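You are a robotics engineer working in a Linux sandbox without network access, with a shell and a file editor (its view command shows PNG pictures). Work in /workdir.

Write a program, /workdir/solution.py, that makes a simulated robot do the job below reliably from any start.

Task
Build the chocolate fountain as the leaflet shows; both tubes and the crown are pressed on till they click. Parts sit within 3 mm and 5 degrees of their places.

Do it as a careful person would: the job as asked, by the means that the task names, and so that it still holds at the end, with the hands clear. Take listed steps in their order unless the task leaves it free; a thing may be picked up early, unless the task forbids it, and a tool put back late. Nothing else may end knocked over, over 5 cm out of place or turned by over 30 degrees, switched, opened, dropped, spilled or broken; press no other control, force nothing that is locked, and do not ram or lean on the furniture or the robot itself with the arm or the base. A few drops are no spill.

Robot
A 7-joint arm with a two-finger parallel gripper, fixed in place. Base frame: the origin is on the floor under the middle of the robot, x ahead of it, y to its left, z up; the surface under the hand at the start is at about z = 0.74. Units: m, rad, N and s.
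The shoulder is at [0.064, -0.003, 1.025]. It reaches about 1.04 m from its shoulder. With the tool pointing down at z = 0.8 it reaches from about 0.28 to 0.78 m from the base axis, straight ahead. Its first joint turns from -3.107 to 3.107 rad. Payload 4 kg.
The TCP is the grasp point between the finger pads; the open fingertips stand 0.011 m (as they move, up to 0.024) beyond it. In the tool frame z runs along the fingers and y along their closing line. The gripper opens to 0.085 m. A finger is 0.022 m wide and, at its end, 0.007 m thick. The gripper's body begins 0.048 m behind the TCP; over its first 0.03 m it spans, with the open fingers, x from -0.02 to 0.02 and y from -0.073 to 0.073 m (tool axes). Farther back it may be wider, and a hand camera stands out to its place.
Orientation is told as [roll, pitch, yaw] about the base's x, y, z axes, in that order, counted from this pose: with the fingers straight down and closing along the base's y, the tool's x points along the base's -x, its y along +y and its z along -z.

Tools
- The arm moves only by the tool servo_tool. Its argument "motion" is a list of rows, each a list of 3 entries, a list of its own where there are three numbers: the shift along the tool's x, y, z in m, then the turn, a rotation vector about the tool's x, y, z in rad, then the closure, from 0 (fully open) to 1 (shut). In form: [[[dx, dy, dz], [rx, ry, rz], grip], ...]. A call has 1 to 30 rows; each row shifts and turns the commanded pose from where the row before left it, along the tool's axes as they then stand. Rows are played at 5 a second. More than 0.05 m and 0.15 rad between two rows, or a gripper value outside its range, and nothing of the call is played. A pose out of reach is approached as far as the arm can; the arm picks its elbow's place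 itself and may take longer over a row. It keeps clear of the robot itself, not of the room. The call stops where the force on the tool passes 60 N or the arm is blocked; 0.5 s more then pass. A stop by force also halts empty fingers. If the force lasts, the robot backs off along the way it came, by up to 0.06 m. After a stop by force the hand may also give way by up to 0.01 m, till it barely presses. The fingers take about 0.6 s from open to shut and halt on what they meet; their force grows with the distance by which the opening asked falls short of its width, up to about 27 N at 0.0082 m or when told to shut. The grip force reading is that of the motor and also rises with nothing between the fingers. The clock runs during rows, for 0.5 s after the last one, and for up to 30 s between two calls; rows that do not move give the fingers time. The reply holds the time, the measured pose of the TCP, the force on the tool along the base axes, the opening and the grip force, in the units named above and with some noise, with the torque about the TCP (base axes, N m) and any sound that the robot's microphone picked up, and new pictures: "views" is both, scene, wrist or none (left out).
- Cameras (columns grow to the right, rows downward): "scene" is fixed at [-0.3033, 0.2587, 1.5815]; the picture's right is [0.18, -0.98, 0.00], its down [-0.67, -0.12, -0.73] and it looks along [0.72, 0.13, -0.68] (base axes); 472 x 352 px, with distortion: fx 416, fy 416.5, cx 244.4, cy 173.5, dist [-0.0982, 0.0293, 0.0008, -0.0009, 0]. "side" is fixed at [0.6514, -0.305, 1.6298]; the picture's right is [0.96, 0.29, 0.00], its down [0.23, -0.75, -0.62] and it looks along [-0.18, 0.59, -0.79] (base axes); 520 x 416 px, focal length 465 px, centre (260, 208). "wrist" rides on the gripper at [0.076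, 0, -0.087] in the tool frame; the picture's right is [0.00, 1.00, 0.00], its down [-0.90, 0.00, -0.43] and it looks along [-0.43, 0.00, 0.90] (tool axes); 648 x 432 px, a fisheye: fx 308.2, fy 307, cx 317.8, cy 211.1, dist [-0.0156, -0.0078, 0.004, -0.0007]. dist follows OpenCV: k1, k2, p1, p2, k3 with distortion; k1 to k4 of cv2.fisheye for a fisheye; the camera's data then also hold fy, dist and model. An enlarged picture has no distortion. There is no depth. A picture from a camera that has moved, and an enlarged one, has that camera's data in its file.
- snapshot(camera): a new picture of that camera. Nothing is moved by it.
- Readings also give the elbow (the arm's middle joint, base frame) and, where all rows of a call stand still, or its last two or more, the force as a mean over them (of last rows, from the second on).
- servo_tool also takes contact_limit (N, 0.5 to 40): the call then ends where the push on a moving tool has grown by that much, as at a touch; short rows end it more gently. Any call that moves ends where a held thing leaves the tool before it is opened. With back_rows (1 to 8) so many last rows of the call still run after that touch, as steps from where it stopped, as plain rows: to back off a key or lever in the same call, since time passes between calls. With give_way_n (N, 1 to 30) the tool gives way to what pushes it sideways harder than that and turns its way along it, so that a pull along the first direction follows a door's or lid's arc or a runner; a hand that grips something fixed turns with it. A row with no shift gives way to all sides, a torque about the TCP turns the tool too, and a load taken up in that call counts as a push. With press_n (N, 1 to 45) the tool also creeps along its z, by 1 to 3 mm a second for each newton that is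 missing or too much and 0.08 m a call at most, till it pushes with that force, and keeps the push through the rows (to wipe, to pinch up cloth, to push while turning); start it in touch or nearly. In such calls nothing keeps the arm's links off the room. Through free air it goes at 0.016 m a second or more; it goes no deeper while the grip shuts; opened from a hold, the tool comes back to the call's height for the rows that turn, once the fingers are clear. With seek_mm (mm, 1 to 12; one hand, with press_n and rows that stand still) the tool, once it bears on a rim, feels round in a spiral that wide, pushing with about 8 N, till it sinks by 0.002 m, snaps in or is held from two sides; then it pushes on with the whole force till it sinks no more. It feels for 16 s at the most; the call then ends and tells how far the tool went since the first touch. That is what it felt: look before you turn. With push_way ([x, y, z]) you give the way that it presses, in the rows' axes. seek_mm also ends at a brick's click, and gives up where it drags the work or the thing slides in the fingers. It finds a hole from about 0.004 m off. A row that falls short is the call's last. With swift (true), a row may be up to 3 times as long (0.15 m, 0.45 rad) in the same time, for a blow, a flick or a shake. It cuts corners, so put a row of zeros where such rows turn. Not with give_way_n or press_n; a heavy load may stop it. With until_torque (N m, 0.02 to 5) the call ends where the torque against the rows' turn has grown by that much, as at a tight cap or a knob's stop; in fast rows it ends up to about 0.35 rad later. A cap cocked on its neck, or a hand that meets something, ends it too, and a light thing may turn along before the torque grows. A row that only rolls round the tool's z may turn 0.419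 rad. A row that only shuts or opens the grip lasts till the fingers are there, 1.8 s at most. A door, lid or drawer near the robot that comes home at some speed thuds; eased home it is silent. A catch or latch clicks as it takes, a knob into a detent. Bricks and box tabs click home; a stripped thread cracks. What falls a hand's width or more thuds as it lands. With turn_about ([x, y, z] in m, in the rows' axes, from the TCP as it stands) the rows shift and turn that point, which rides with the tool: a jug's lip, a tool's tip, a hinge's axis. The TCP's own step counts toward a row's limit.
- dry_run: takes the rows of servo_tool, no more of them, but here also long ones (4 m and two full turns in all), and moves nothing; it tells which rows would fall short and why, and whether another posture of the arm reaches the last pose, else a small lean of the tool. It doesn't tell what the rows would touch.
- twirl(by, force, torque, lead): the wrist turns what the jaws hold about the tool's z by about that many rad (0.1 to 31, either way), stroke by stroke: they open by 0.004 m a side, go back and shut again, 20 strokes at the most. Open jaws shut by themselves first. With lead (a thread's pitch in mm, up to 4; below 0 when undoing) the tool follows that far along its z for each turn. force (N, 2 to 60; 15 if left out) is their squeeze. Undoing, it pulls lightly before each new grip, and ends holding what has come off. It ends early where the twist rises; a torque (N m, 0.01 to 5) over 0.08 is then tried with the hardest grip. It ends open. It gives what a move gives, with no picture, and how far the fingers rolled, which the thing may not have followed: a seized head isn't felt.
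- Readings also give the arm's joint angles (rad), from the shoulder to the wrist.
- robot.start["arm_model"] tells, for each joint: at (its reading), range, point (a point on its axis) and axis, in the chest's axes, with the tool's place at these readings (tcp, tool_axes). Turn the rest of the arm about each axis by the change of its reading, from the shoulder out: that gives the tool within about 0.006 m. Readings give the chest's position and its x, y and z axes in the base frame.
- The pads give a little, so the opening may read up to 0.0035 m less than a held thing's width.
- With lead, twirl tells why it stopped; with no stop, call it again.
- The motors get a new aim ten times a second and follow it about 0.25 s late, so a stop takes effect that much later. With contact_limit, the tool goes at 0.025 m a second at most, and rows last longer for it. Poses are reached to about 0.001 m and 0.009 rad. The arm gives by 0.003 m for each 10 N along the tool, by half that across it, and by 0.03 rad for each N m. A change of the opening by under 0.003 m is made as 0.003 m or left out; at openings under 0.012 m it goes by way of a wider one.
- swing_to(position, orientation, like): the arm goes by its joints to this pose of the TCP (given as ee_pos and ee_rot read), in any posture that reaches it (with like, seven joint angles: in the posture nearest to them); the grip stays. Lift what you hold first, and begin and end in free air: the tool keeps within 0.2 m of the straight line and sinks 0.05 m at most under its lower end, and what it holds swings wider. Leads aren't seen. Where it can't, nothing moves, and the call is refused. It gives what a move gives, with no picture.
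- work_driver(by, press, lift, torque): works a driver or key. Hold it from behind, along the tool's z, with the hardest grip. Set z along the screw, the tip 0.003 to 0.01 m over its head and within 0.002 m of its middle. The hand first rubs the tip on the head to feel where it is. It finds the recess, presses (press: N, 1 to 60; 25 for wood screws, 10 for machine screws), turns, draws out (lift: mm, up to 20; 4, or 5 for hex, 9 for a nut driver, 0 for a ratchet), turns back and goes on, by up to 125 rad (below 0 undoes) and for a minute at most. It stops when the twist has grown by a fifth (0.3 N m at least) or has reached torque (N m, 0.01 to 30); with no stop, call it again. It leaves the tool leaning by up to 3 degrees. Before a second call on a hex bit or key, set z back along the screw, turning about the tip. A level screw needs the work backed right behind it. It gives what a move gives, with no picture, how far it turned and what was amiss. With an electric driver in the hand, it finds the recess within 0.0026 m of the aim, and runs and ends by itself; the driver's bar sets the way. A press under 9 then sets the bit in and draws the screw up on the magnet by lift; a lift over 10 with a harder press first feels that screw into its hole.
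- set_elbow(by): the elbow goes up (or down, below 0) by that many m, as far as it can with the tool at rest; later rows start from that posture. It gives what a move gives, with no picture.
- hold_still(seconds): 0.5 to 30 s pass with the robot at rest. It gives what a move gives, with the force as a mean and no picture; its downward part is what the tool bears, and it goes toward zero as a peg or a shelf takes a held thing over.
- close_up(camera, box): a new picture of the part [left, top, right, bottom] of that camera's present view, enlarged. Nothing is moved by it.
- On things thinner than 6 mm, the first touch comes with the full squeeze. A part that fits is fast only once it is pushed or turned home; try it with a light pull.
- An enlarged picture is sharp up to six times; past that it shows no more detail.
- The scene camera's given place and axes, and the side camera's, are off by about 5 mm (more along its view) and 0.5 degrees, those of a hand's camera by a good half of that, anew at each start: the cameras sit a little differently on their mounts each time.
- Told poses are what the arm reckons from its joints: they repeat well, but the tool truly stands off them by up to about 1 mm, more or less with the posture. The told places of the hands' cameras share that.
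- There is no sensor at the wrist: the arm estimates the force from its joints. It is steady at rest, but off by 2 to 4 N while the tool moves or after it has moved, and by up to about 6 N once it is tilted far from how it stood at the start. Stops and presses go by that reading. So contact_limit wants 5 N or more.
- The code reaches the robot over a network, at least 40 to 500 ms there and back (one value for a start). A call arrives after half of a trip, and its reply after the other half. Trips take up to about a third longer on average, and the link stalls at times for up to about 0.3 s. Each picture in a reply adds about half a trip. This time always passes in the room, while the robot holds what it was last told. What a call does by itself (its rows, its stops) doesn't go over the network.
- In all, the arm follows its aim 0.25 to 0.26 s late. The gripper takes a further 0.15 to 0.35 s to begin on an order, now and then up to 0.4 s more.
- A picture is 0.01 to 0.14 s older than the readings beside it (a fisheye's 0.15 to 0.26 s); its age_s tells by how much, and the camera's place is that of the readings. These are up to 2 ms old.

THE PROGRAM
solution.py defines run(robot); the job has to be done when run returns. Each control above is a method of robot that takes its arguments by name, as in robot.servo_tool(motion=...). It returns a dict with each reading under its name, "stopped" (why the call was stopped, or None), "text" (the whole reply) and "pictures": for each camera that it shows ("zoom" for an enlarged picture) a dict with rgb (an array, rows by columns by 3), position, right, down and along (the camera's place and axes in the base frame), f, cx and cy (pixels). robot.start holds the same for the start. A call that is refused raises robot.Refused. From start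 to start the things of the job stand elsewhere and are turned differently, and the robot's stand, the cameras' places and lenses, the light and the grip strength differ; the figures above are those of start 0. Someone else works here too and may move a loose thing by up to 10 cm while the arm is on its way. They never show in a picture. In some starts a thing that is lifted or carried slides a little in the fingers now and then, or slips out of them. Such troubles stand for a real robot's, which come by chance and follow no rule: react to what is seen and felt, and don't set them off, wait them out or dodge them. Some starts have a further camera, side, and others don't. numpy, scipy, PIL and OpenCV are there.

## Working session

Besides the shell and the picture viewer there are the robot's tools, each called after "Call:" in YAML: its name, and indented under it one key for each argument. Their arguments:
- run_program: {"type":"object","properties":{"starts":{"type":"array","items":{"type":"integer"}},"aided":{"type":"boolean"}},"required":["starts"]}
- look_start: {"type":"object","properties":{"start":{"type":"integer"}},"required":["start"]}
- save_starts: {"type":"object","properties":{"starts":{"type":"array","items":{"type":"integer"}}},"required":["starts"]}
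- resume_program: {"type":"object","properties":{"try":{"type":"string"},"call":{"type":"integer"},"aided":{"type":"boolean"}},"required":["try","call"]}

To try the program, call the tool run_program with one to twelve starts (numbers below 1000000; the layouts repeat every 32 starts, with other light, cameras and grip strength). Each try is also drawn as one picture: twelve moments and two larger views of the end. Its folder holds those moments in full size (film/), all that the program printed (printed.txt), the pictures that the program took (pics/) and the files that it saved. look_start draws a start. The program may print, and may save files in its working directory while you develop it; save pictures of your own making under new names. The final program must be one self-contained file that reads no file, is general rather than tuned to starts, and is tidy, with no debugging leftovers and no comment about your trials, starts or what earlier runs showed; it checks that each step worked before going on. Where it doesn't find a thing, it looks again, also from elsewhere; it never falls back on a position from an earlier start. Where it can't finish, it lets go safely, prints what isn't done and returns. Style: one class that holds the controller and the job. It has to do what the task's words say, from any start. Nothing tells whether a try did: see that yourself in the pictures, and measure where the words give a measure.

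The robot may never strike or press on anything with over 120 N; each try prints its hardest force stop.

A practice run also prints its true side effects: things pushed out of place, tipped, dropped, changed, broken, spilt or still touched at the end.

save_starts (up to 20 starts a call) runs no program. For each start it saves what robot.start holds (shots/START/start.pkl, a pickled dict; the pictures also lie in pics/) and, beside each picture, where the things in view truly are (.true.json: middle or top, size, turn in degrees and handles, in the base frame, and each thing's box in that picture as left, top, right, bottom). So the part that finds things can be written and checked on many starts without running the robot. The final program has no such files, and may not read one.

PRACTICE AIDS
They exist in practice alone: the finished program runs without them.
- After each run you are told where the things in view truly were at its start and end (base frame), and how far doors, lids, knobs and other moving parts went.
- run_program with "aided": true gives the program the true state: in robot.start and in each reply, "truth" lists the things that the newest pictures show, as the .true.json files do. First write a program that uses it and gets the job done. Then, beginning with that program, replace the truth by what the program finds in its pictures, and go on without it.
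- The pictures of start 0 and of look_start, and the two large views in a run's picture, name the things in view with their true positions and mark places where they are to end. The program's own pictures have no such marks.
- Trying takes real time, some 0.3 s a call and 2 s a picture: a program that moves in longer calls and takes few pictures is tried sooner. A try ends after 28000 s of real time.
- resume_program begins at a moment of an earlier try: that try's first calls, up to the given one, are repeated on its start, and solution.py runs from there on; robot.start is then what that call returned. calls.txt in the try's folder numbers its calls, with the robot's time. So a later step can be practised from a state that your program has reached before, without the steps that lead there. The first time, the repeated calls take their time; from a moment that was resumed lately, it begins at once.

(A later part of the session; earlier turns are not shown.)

Call:
run_program:
  starts: [50021,61234,73519,84002,95447,106873,217391,328016,439558,540127,651980,762345]

```text
start 50021: the program ran to its end; ended at 577 s after 377 calls; force stops 0; side effects: none; picture: runs/040_start50021/film.png
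truly, at the start (base frame, m): fountain base middle [0.444, 0.351, 0.789], turned -44.0 degrees; steel basin middle [0.301, 0.493, 0.754], turned 50.0 degrees; white auger middle [0.15, 0.584, 0.814], turned -69.0 degrees; large tier middle [0.609, 0.231, 0.757], turned -159.0 degrees; medium tier middle [0.804, 0.135, 0.756], turned 98.0 degrees; small tier middle [0.419, 0.162, 0.754], turned 152.0 degrees; long tube middle [0.517, 0.092, 0.76], turned 70.0 degrees; stepped tube middle [0.545, 0.012, 0.76], turned -50.0 degrees; steel crown middle [0.336, 0.275, 0.752], turned -56.0 degrees
truly, at the end (base frame, m): fountain base middle [0.444, 0.351, 0.789], turned -44.0 degrees; steel basin middle [0.444, 0.351, 0.816], turned 30.0 degrees; white auger middle [0.444, 0.351, 0.888], turned -134.0 degrees; large tier middle [0.444, 0.351, 0.859], turned -142.0 degrees; medium tier middle [0.445, 0.351, 0.895], turned 104.0 degrees; small tier middle [0.445, 0.351, 0.928], turned 180.0 degrees; long tube middle [0.444, 0.351, 0.855], turned 167.0 degrees; stepped tube middle [0.444, 0.351, 0.927], turned -109.0 degrees; steel crown middle [0.444, 0.351, 0.964], turned -90.0 degrees
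The fountain is built.

start 61234: the program ran to its end; ended at 675 s after 382 calls; force stops 0; side effects: none; picture: runs/040_start61234/film.png
truly, at the start (base frame, m): fountain base middle [0.326, 0.219, 0.789], turned -146.0 degrees; steel basin middle [0.28, 0.455, 0.754], turned -41.0 degrees; white auger middle [0.119, 0.551, 0.814], turned -30.0 degrees; large tier middle [0.519, 0.139, 0.757], turned -34.0 degrees; medium tier middle [0.718, 0.339, 0.756], turned -150.0 degrees; small tier middle [0.561, -0.025, 0.754], turned 141.0 degrees; long tube middle [0.449, 0.341, 0.76], turned -6.0 degrees; stepped tube middle [0.734, 0.111, 0.76], turned -132.0 degrees; steel crown middle [0.171, 0.335, 0.752], turned -3.0 degrees; auger stand middle [0.119, 0.551, 0.752], turned -30.0 degrees
truly, at the end (base frame, m): fountain base middle [0.326, 0.219, 0.789], turned -146.0 degrees; steel basin middle [0.327, 0.22, 0.816], turned -63.0 degrees; white auger middle [0.327, 0.219, 0.888], turned -56.0 degrees; large tier middle [0.327, 0.219, 0.859], turned -10.0 degrees; medium tier middle [0.327, 0.22, 0.895], turned -116.0 degrees; small tier middle [0.326, 0.219, 0.928], turned -176.0 degrees; long tube middle [0.327, 0.22, 0.855], turned -88.0 degrees; stepped tube middle [0.327, 0.22, 0.927], turned -54.0 degrees; steel crown middle [0.327, 0.22, 0.964], turned -39.0 degrees
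Mishap: the basin is no longer where it was.
The fountain is built.

start 73519: the program ran to its end; ended at 626 s after 428 calls; force stops 0; side effects: none; picture: runs/040_start73519/film.png
truly, at the start (base frame, m): fountain base middle [0.575, 0.017, 0.789], turned -98.0 degrees; steel basin middle [0.583, 0.203, 0.754], turned -91.0 degrees; white auger middle [0.573, 0.42, 0.814], turned -79.0 degrees; large tier middle [0.63, -0.145, 0.757], turned -90.0 degrees; medium tier middle [0.701, -0.321, 0.756], turned -107.0 degrees; small tier middle [0.427, -0.058, 0.754], turned 18.0 degrees; long tube middle [0.738, -0.027, 0.76], turned -94.0 degrees; stepped tube middle [0.496, -0.168, 0.76], turned 93.0 degrees; steel crown middle [0.439, 0.098, 0.752], turned 150.0 degrees; auger stand middle [0.573, 0.42, 0.752], turned -79.0 degrees
truly, at the end (base frame, m): fountain base middle [0.575, 0.017, 0.789], turned -98.0 degrees; steel basin middle [0.575, 0.017, 0.816], turned -111.0 degrees; white auger middle [0.575, 0.017, 0.888], turned -98.0 degrees; large tier middle [0.576, 0.017, 0.859], turned -79.0 degrees; medium tier middle [0.575, 0.016, 0.895], turned -96.0 degrees; small tier middle [0.575, 0.016, 0.928], turned 35.0 degrees; long tube middle [0.575, 0.017, 0.855], turned -169.0 degrees; stepped tube middle [0.575, 0.017, 0.927], turned -107.0 degrees; steel crown middle [0.575, 0.017, 0.964], turned 139.0 degrees
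Mishap: the long tube is no longer where it was.
The fountain is built.

start 84002: the program ran to its end; ended at 537 s after 387 calls; force stops 0; side effects: none; picture: runs/040_start84002/film.png
truly, at the start (base frame, m): fountain base middle [0.423, 0.504, 0.789], turned -137.0 degrees; steel basin middle [0.186, 0.596, 0.754], turned -51.0 degrees; white auger middle [0.074, 0.744, 0.814], turned -50.0 degrees; large tier middle [0.554, 0.375, 0.757], turned 72.0 degrees; medium tier middle [0.707, 0.259, 0.756], turned -166.0 degrees; small tier middle [0.432, 0.198, 0.754], turned 33.0 degrees; long tube middle [0.246, 0.415, 0.76], turned 0.0 degrees; stepped tube middle [0.34, 0.335, 0.76], turned 79.0 degrees; steel crown middle [0.121, 0.419, 0.752], turned -134.0 degrees
truly, at the end (base frame, m): fountain base middle [0.423, 0.504, 0.789], turned -137.0 degrees; steel basin middle [0.422, 0.504, 0.816], turned -73.0 degrees; white auger middle [0.422, 0.504, 0.888], turned -47.0 degrees; large tier middle [0.422, 0.505, 0.859], turned 75.0 degrees; medium tier middle [0.423, 0.505, 0.895], turned -131.0 degrees; small tier middle [0.422, 0.505, 0.928], turned 57.0 degrees; long tube middle [0.422, 0.504, 0.855], turned -55.0 degrees; stepped tube middle [0.422, 0.504, 0.927], turned -68.0 degrees; steel crown middle [0.422, 0.504, 0.964], turned -110.0 degrees
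The fountain is built.

start 95447: the program ran to its end; ended at 704 s after 438 calls; force stops 0; side effects: none; picture: runs/040_start95447/film.png
truly, at the start (base frame, m): fountain base middle [0.316, 0.413, 0.789], turned -40.0 degrees; steel basin middle [0.186, 0.544, 0.754], turned -46.0 degrees; white auger middle [-0.006, 0.503, 0.814], turned -76.0 degrees; large tier middle [0.441, 0.308, 0.757], turned -42.0 degrees; medium tier middle [0.647, 0.131, 0.756], turned 38.0 degrees; small tier middle [0.525, 0.022, 0.754], turned -124.0 degrees; long tube middle [0.573, 0.222, 0.76], turned 21.0 degrees; stepped tube middle [0.65, 0.393, 0.76], turned 27.0 degrees; steel crown middle [0.183, 0.319, 0.752], turned -24.0 degrees; auger stand middle [-0.006, 0.503, 0.752], turned -76.0 degrees
truly, at the end (base frame, m): fountain base middle [0.316, 0.413, 0.789], turned -40.0 degrees; steel basin middle [0.316, 0.413, 0.816], turned -66.0 degrees; white auger middle [0.317, 0.413, 0.888], turned -131.0 degrees; large tier middle [0.317, 0.413, 0.859], turned -42.0 degrees; medium tier middle [0.316, 0.413, 0.895], turned 76.0 degrees; small tier middle [0.316, 0.412, 0.928], turned -76.0 degrees; long tube middle [0.316, 0.413, 0.855], turned -65.0 degrees; stepped tube middle [0.316, 0.413, 0.927], turned 161.0 degrees; steel crown middle [0.316, 0.413, 0.964], turned -15.0 degrees; fountain leaflet middle [0.321, 0.775, 0.873], turned -63.0 degrees
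Mishap: the small tier slipped out of the fingers.
Mishap: the small tier slipped out of the fingers.
The fountain is built.

start 106873: the program ran to its end; ended at 543 s after 393 calls; force stops 0; side effects: none; picture: runs/040_start106873/film.png
truly, at the start (base frame, m): fountain base middle [0.479, 0.475, 0.789], turned -47.0 degrees; steel basin middle [0.356, 0.614, 0.754], turned -42.0 degrees; white auger middle [0.179, 0.649, 0.814], turned -48.0 degrees; large tier middle [0.68, 0.42, 0.757], turned -163.0 degrees; medium tier middle [0.783, 0.287, 0.756], turned -151.0 degrees; small tier middle [0.398, 0.317, 0.754], turned 3.0 degrees; long tube middle [0.53, 0.188, 0.76], turned -3.0 degrees; stepped tube middle [0.594, 0.292, 0.76], turned 38.0 degrees; steel crown middle [0.222, 0.545, 0.752], turned -15.0 degrees
truly, at the end (base frame, m): fountain base middle [0.479, 0.475, 0.789], turned -47.0 degrees; steel basin middle [0.48, 0.475, 0.816], turned -53.0 degrees; white auger middle [0.48, 0.475, 0.888], turned -47.0 degrees; large tier middle [0.48, 0.476, 0.859], turned -129.0 degrees; medium tier middle [0.48, 0.476, 0.895], turned -105.0 degrees; small tier middle [0.479, 0.476, 0.928], turned 6.0 degrees; long tube middle [0.48, 0.475, 0.855], turned -68.0 degrees; stepped tube middle [0.48, 0.475, 0.927], turned 33.0 degrees; steel crown middle [0.48, 0.475, 0.964], turned -40.0 degrees; fountain leaflet middle [0.538, 0.81, 0.873], turned -33.0 degrees
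The fountain is built.

start 217391: the program ran to its end; ended at 575 s after 448 calls; force stops 0; side effects: none; picture: runs/040_start217391/film.png
truly, at the start (base frame, m): fountain base middle [0.575, 0.017, 0.789], turned -98.0 degrees; steel basin middle [0.583, 0.203, 0.754], turned -91.0 degrees; white auger middle [0.573, 0.42, 0.814], turned -79.0 degrees; large tier middle [0.63, -0.145, 0.757], turned -90.0 degrees; medium tier middle [0.701, -0.321, 0.756], turned -107.0 degrees; small tier middle [0.427, -0.058, 0.754], turned 18.0 degrees; long tube middle [0.738, -0.027, 0.76], turned -94.0 degrees; stepped tube middle [0.496, -0.168, 0.76], turned 93.0 degrees; steel crown middle [0.439, 0.098, 0.752], turned 150.0 degrees
truly, at the end (base frame, m): fountain base middle [0.575, 0.017, 0.789], turned -98.0 degrees; steel basin middle [0.575, 0.017, 0.816], turned -114.0 degrees; white auger middle [0.576, 0.017, 0.888], turned -98.0 degrees; large tier middle [0.575, 0.017, 0.859], turned -79.0 degrees; medium tier middle [0.575, 0.017, 0.895], turned -91.0 degrees; small tier middle [0.575, 0.017, 0.928], turned 30.0 degrees; long tube middle [0.575, 0.017, 0.855], turned -117.0 degrees; stepped tube middle [0.575, 0.017, 0.927], turned -106.0 degrees; steel crown middle [0.575, 0.017, 0.964], turned 141.0 degrees
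Mishap: the basin is no longer where it was.
The fountain is built.

start 328016: the program ran to its end; ended at 676 s after 429 calls; force stops 0; side effects: none; picture: runs/040_start328016/film.png
truly, at the start (base frame, m): fountain base middle [0.355, 0.583, 0.789], turned 133.0 degrees; steel basin middle [0.161, 0.467, 0.754], turned 44.0 degrees; white auger middle [0.106, 0.612, 0.814], turned -48.0 degrees; large tier middle [0.414, 0.376, 0.757], turned -120.0 degrees; medium tier middle [0.584, 0.233, 0.756], turned -48.0 degrees; small tier middle [0.424, 0.164, 0.754], turned 49.0 degrees; long tube middle [0.712, 0.073, 0.76], turned 83.0 degrees; stepped tube middle [0.668, 0.305, 0.76], turned -124.0 degrees; steel crown middle [0.3, 0.302, 0.752], turned 130.0 degrees; auger stand middle [0.106, 0.612, 0.752], turned -48.0 degrees
truly, at the end (base frame, m): fountain base middle [0.355, 0.584, 0.789], turned 133.0 degrees; steel basin middle [0.355, 0.583, 0.816], turned 24.0 degrees; white auger middle [0.355, 0.584, 0.888], turned -48.0 degrees; large tier middle [0.354, 0.583, 0.859], turned -119.0 degrees; medium tier middle [0.355, 0.583, 0.895], turned 3.0 degrees; small tier middle [0.355, 0.583, 0.928], turned 139.0 degrees; long tube middle [0.355, 0.583, 0.855], turned 171.0 degrees; stepped tube middle [0.355, 0.583, 0.927], turned -57.0 degrees; steel crown middle [0.355, 0.583, 0.964], turned 79.0 degrees; fountain leaflet middle [0.466, 0.838, 0.873], turned -40.0 degrees; auger stand middle [0.106, 0.612, 0.752], turned -48.0 degrees
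Mishap: the large tier is no longer where it was.
The fountain is built.

start 439558: the program ran to its end; ended at 650 s after 381 calls; force stops 0; side effects: none; picture: runs/040_start439558/film.png
truly, at the start (base frame, m): fountain base middle [0.417, 0.404, 0.789], turned -53.0 degrees; steel basin middle [0.25, 0.519, 0.754], turned -43.0 degrees; white auger middle [0.167, 0.647, 0.814], turned -25.0 degrees; large tier middle [0.616, 0.336, 0.757], turned 156.0 degrees; medium tier middle [0.714, 0.204, 0.756], turned -115.0 degrees; small tier middle [0.561, 0.118, 0.754], turned -151.0 degrees; long tube middle [0.44, 0.11, 0.76], turned -41.0 degrees; stepped tube middle [0.436, 0.236, 0.76], turned 39.0 degrees; steel crown middle [0.088, 0.58, 0.752], turned -82.0 degrees; auger stand middle [0.167, 0.647, 0.752], turned -25.0 degrees
truly, at the end (base frame, m): fountain base middle [0.417, 0.404, 0.789], turned -53.0 degrees; steel basin middle [0.416, 0.404, 0.816], turned -63.0 degrees; white auger middle [0.416, 0.404, 0.888], turned -50.0 degrees; large tier middle [0.416, 0.404, 0.859], turned 173.0 degrees; medium tier middle [0.417, 0.404, 0.895], turned -88.0 degrees; small tier middle [0.417, 0.404, 0.928], turned -115.0 degrees; long tube middle [0.416, 0.404, 0.855], turned -62.0 degrees; stepped tube middle [0.416, 0.404, 0.927], turned -60.0 degrees; steel crown middle [0.416, 0.404, 0.964], turned -124.0 degrees
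The fountain is built.

start 540127: the program ran to its end; ended at 561 s after 383 calls; force stops 0; side effects: none; picture: runs/040_start540127/film.png
truly, at the start (base frame, m): fountain base middle [0.502, 0.09, 0.789], turned -92.0 degrees; steel basin middle [0.532, 0.278, 0.754], turned -85.0 degrees; white auger middle [0.572, 0.47, 0.814], turned -58.0 degrees; large tier middle [0.637, -0.106, 0.757], turned -177.0 degrees; medium tier middle [0.516, -0.254, 0.756], turned 7.0 degrees; small tier middle [0.405, -0.08, 0.754], turned 180.0 degrees; long tube middle [0.369, -0.187, 0.76], turned 3.0 degrees; stepped tube middle [0.354, -0.266, 0.76], turned 137.0 degrees; steel crown middle [0.362, 0.067, 0.752], turned -25.0 degrees
truly, at the end (base frame, m): fountain base middle [0.502, 0.09, 0.789], turned -92.0 degrees; steel basin middle [0.502, 0.09, 0.816], turned -105.0 degrees; white auger middle [0.501, 0.09, 0.888], turned -92.0 degrees; large tier middle [0.502, 0.089, 0.859], turned -168.0 degrees; medium tier middle [0.501, 0.09, 0.895], turned 45.0 degrees; small tier middle [0.502, 0.089, 0.928], turned -162.0 degrees; long tube middle [0.502, 0.09, 0.855], turned -111.0 degrees; stepped tube middle [0.502, 0.09, 0.927], turned -111.0 degrees; steel crown middle [0.502, 0.09, 0.964], turned -57.0 degrees
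The fountain is built.

start 651980: the program ran to its end; ended at 520 s after 395 calls; force stops 0; side effects: none; picture: runs/040_start651980/film.png
truly, at the start (base frame, m): fountain base middle [0.433, 0.398, 0.789], turned -48.0 degrees; steel basin middle [0.275, 0.523, 0.754], turned 29.0 degrees; white auger middle [0.196, 0.698, 0.814], turned -27.0 degrees; large tier middle [0.569, 0.295, 0.757], turned -52.0 degrees; medium tier middle [0.762, 0.269, 0.756], turned 43.0 degrees; small tier middle [0.524, 0.106, 0.754], turned 44.0 degrees; long tube middle [0.741, 0.059, 0.76], turned -64.0 degrees; stepped tube middle [0.621, 0.165, 0.76], turned -7.0 degrees; steel crown middle [0.458, 0.219, 0.752], turned -42.0 degrees; auger stand middle [0.196, 0.698, 0.752], turned -27.0 degrees
truly, at the end (base frame, m): fountain base middle [0.433, 0.398, 0.789], turned -48.0 degrees; steel basin middle [0.434, 0.399, 0.816], turned 5.0 degrees; white auger middle [0.434, 0.399, 0.888], turned -48.0 degrees; large tier middle [0.434, 0.399, 0.859], turned -41.0 degrees; medium tier middle [0.434, 0.399, 0.895], turned 44.0 degrees; small tier middle [0.434, 0.399, 0.928], turned 78.0 degrees; long tube middle [0.434, 0.399, 0.855], turned -59.0 degrees; stepped tube middle [0.434, 0.399, 0.927], turned 165.0 degrees; steel crown middle [0.434, 0.399, 0.964], turned -31.0 degrees; fountain leaflet middle [0.459, 0.737, 0.873], turned -48.0 degrees
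Mishap: the basin is no longer where it was.
The fountain is built.

start 762345: the program ran to its end; ended at 593 s after 384 calls; force stops 0; side effects: none; picture: runs/040_start762345/film.png
truly, at the start (base frame, m): fountain base middle [0.497, 0.405, 0.789], turned -42.0 degrees; steel basin middle [0.354, 0.527, 0.754], turned -47.0 degrees; white auger middle [0.216, 0.648, 0.814], turned -10.0 degrees; large tier middle [0.624, 0.277, 0.757], turned -41.0 degrees; medium tier middle [0.8, 0.228, 0.756], turned -122.0 degrees; small tier middle [0.467, 0.242, 0.754], turned 142.0 degrees; long tube middle [0.682, 0.119, 0.76], turned -72.0 degrees; stepped tube middle [0.463, 0.121, 0.76], turned -26.0 degrees; steel crown middle [0.268, 0.417, 0.752], turned -125.0 degrees; auger stand middle [0.216, 0.648, 0.752], turned -10.0 degrees
truly, at the end (base frame, m): fountain base middle [0.497, 0.405, 0.789], turned -42.0 degrees; steel basin middle [0.497, 0.406, 0.816], turned -67.0 degrees; white auger middle [0.497, 0.405, 0.888], turned -44.0 degrees; large tier middle [0.497, 0.406, 0.859], turned -44.0 degrees; medium tier middle [0.498, 0.406, 0.895], turned -115.0 degrees; small tier middle [0.497, 0.406, 0.928], turned 159.0 degrees; long tube middle [0.497, 0.406, 0.855], turned -62.0 degrees; stepped tube middle [0.497, 0.406, 0.927], turned 147.0 degrees; steel crown middle [0.497, 0.406, 0.964], turned -127.0 degrees; fountain leaflet middle [0.515, 0.69, 0.873], turned -42.0 degrees
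The fountain is built.
```

```bash
cd /workdir && for d in runs/0{37,38,39,40}_start*; do cmp -s $d/solution.py solution.py || echo DIFF $d; done; ls -d runs/0{37,38,39,40}_start* | wc -l; cat runs/0{37,38,39,40}_start*/printed.txt | sed -E 's/the .* (slipped|is no longer|sits askew|did not click)/X \1/' | sort | uniq -c; echo slips in $(grep -l slipped runs/0{37,38,39,40}_start*/printed.txt | wc -l) tries, moved in $(grep -l "no longer" runs/0{37,38,39,40}_start*/printed.txt | wc -l); grep -n "open(\|truth\|pickle\|import " solution.py; python - <<'E'
import glob,cv2,numpy as np
ims=[]
for d in sorted(glob.glob('runs/040_start*')):
    f=sorted(glob.glob(d+'/pics/*zoom*.png'))[-1]
    im=cv2.resize(cv2.imread(f),(200,200)); film=cv2.imread(d+'/film.png')[400:600,986:1254]
    cv2.putText(im,d.split('start')[1],(4,18),0,0.6,(0,255,255),2); ims.append(np.hstack([film,im]))
cv2.imwrite('dev/t.png',np.vstack([np.hstack(ims[i:i+3]) for i in range(0,12,3)]))
E
```

```text
44
      1 Mishap: X did not click.
     15 Mishap: X is no longer where it was.
      2 Mishap: X sits askew in the fingers.
     13 Mishap: X slipped out of the fingers.
     44 The fountain is built.
slips in 7 tries, moved in 15
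2:from types import SimpleNamespace
4:import cv2
5:import numpy as np
6:from numpy.lib.stride_tricks import sliding_window_view
7:from scipy.ndimage import maximum_filter, maximum_filter1d, uniform_filter1d
8:from scipy.spatial.transform import Rotation
```

View /workdir/dev/t.png

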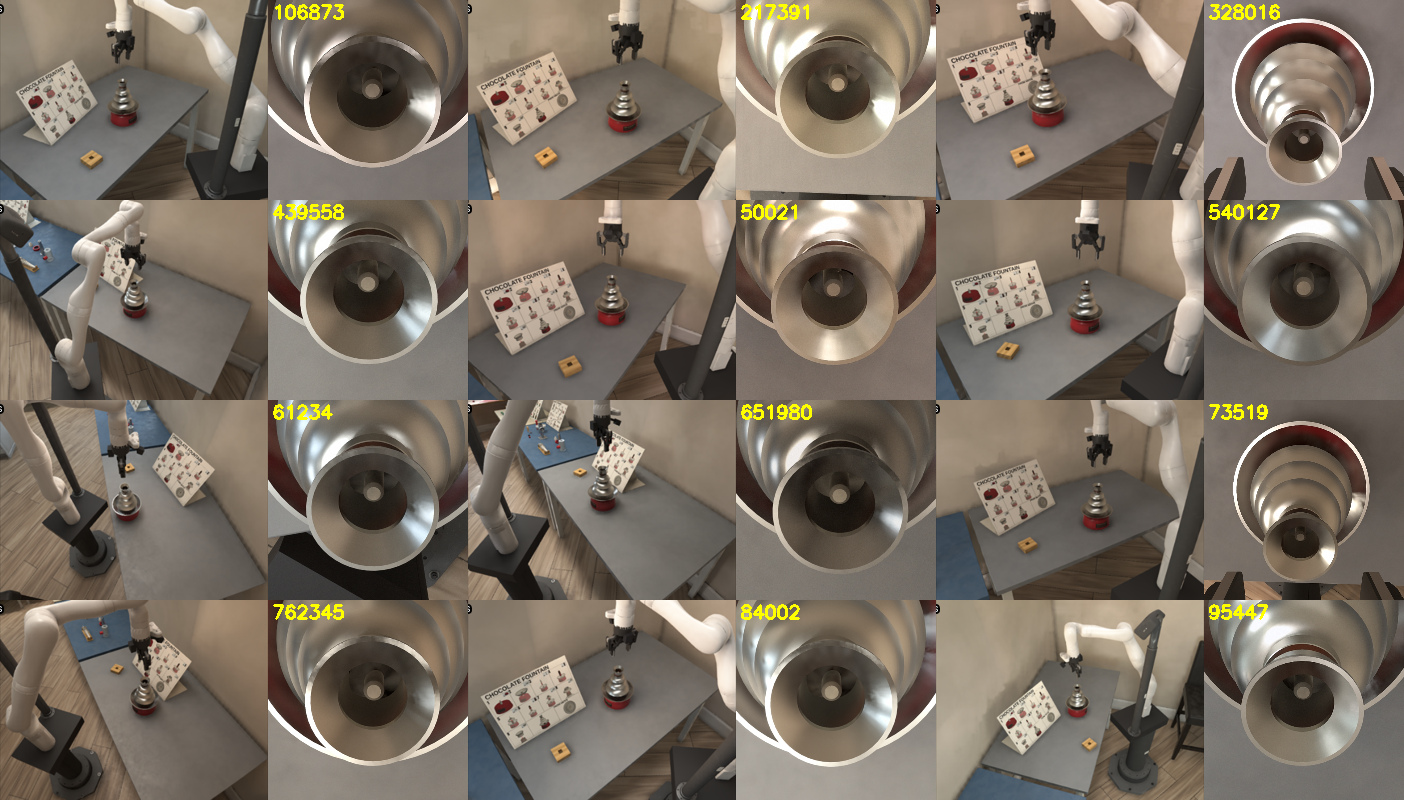

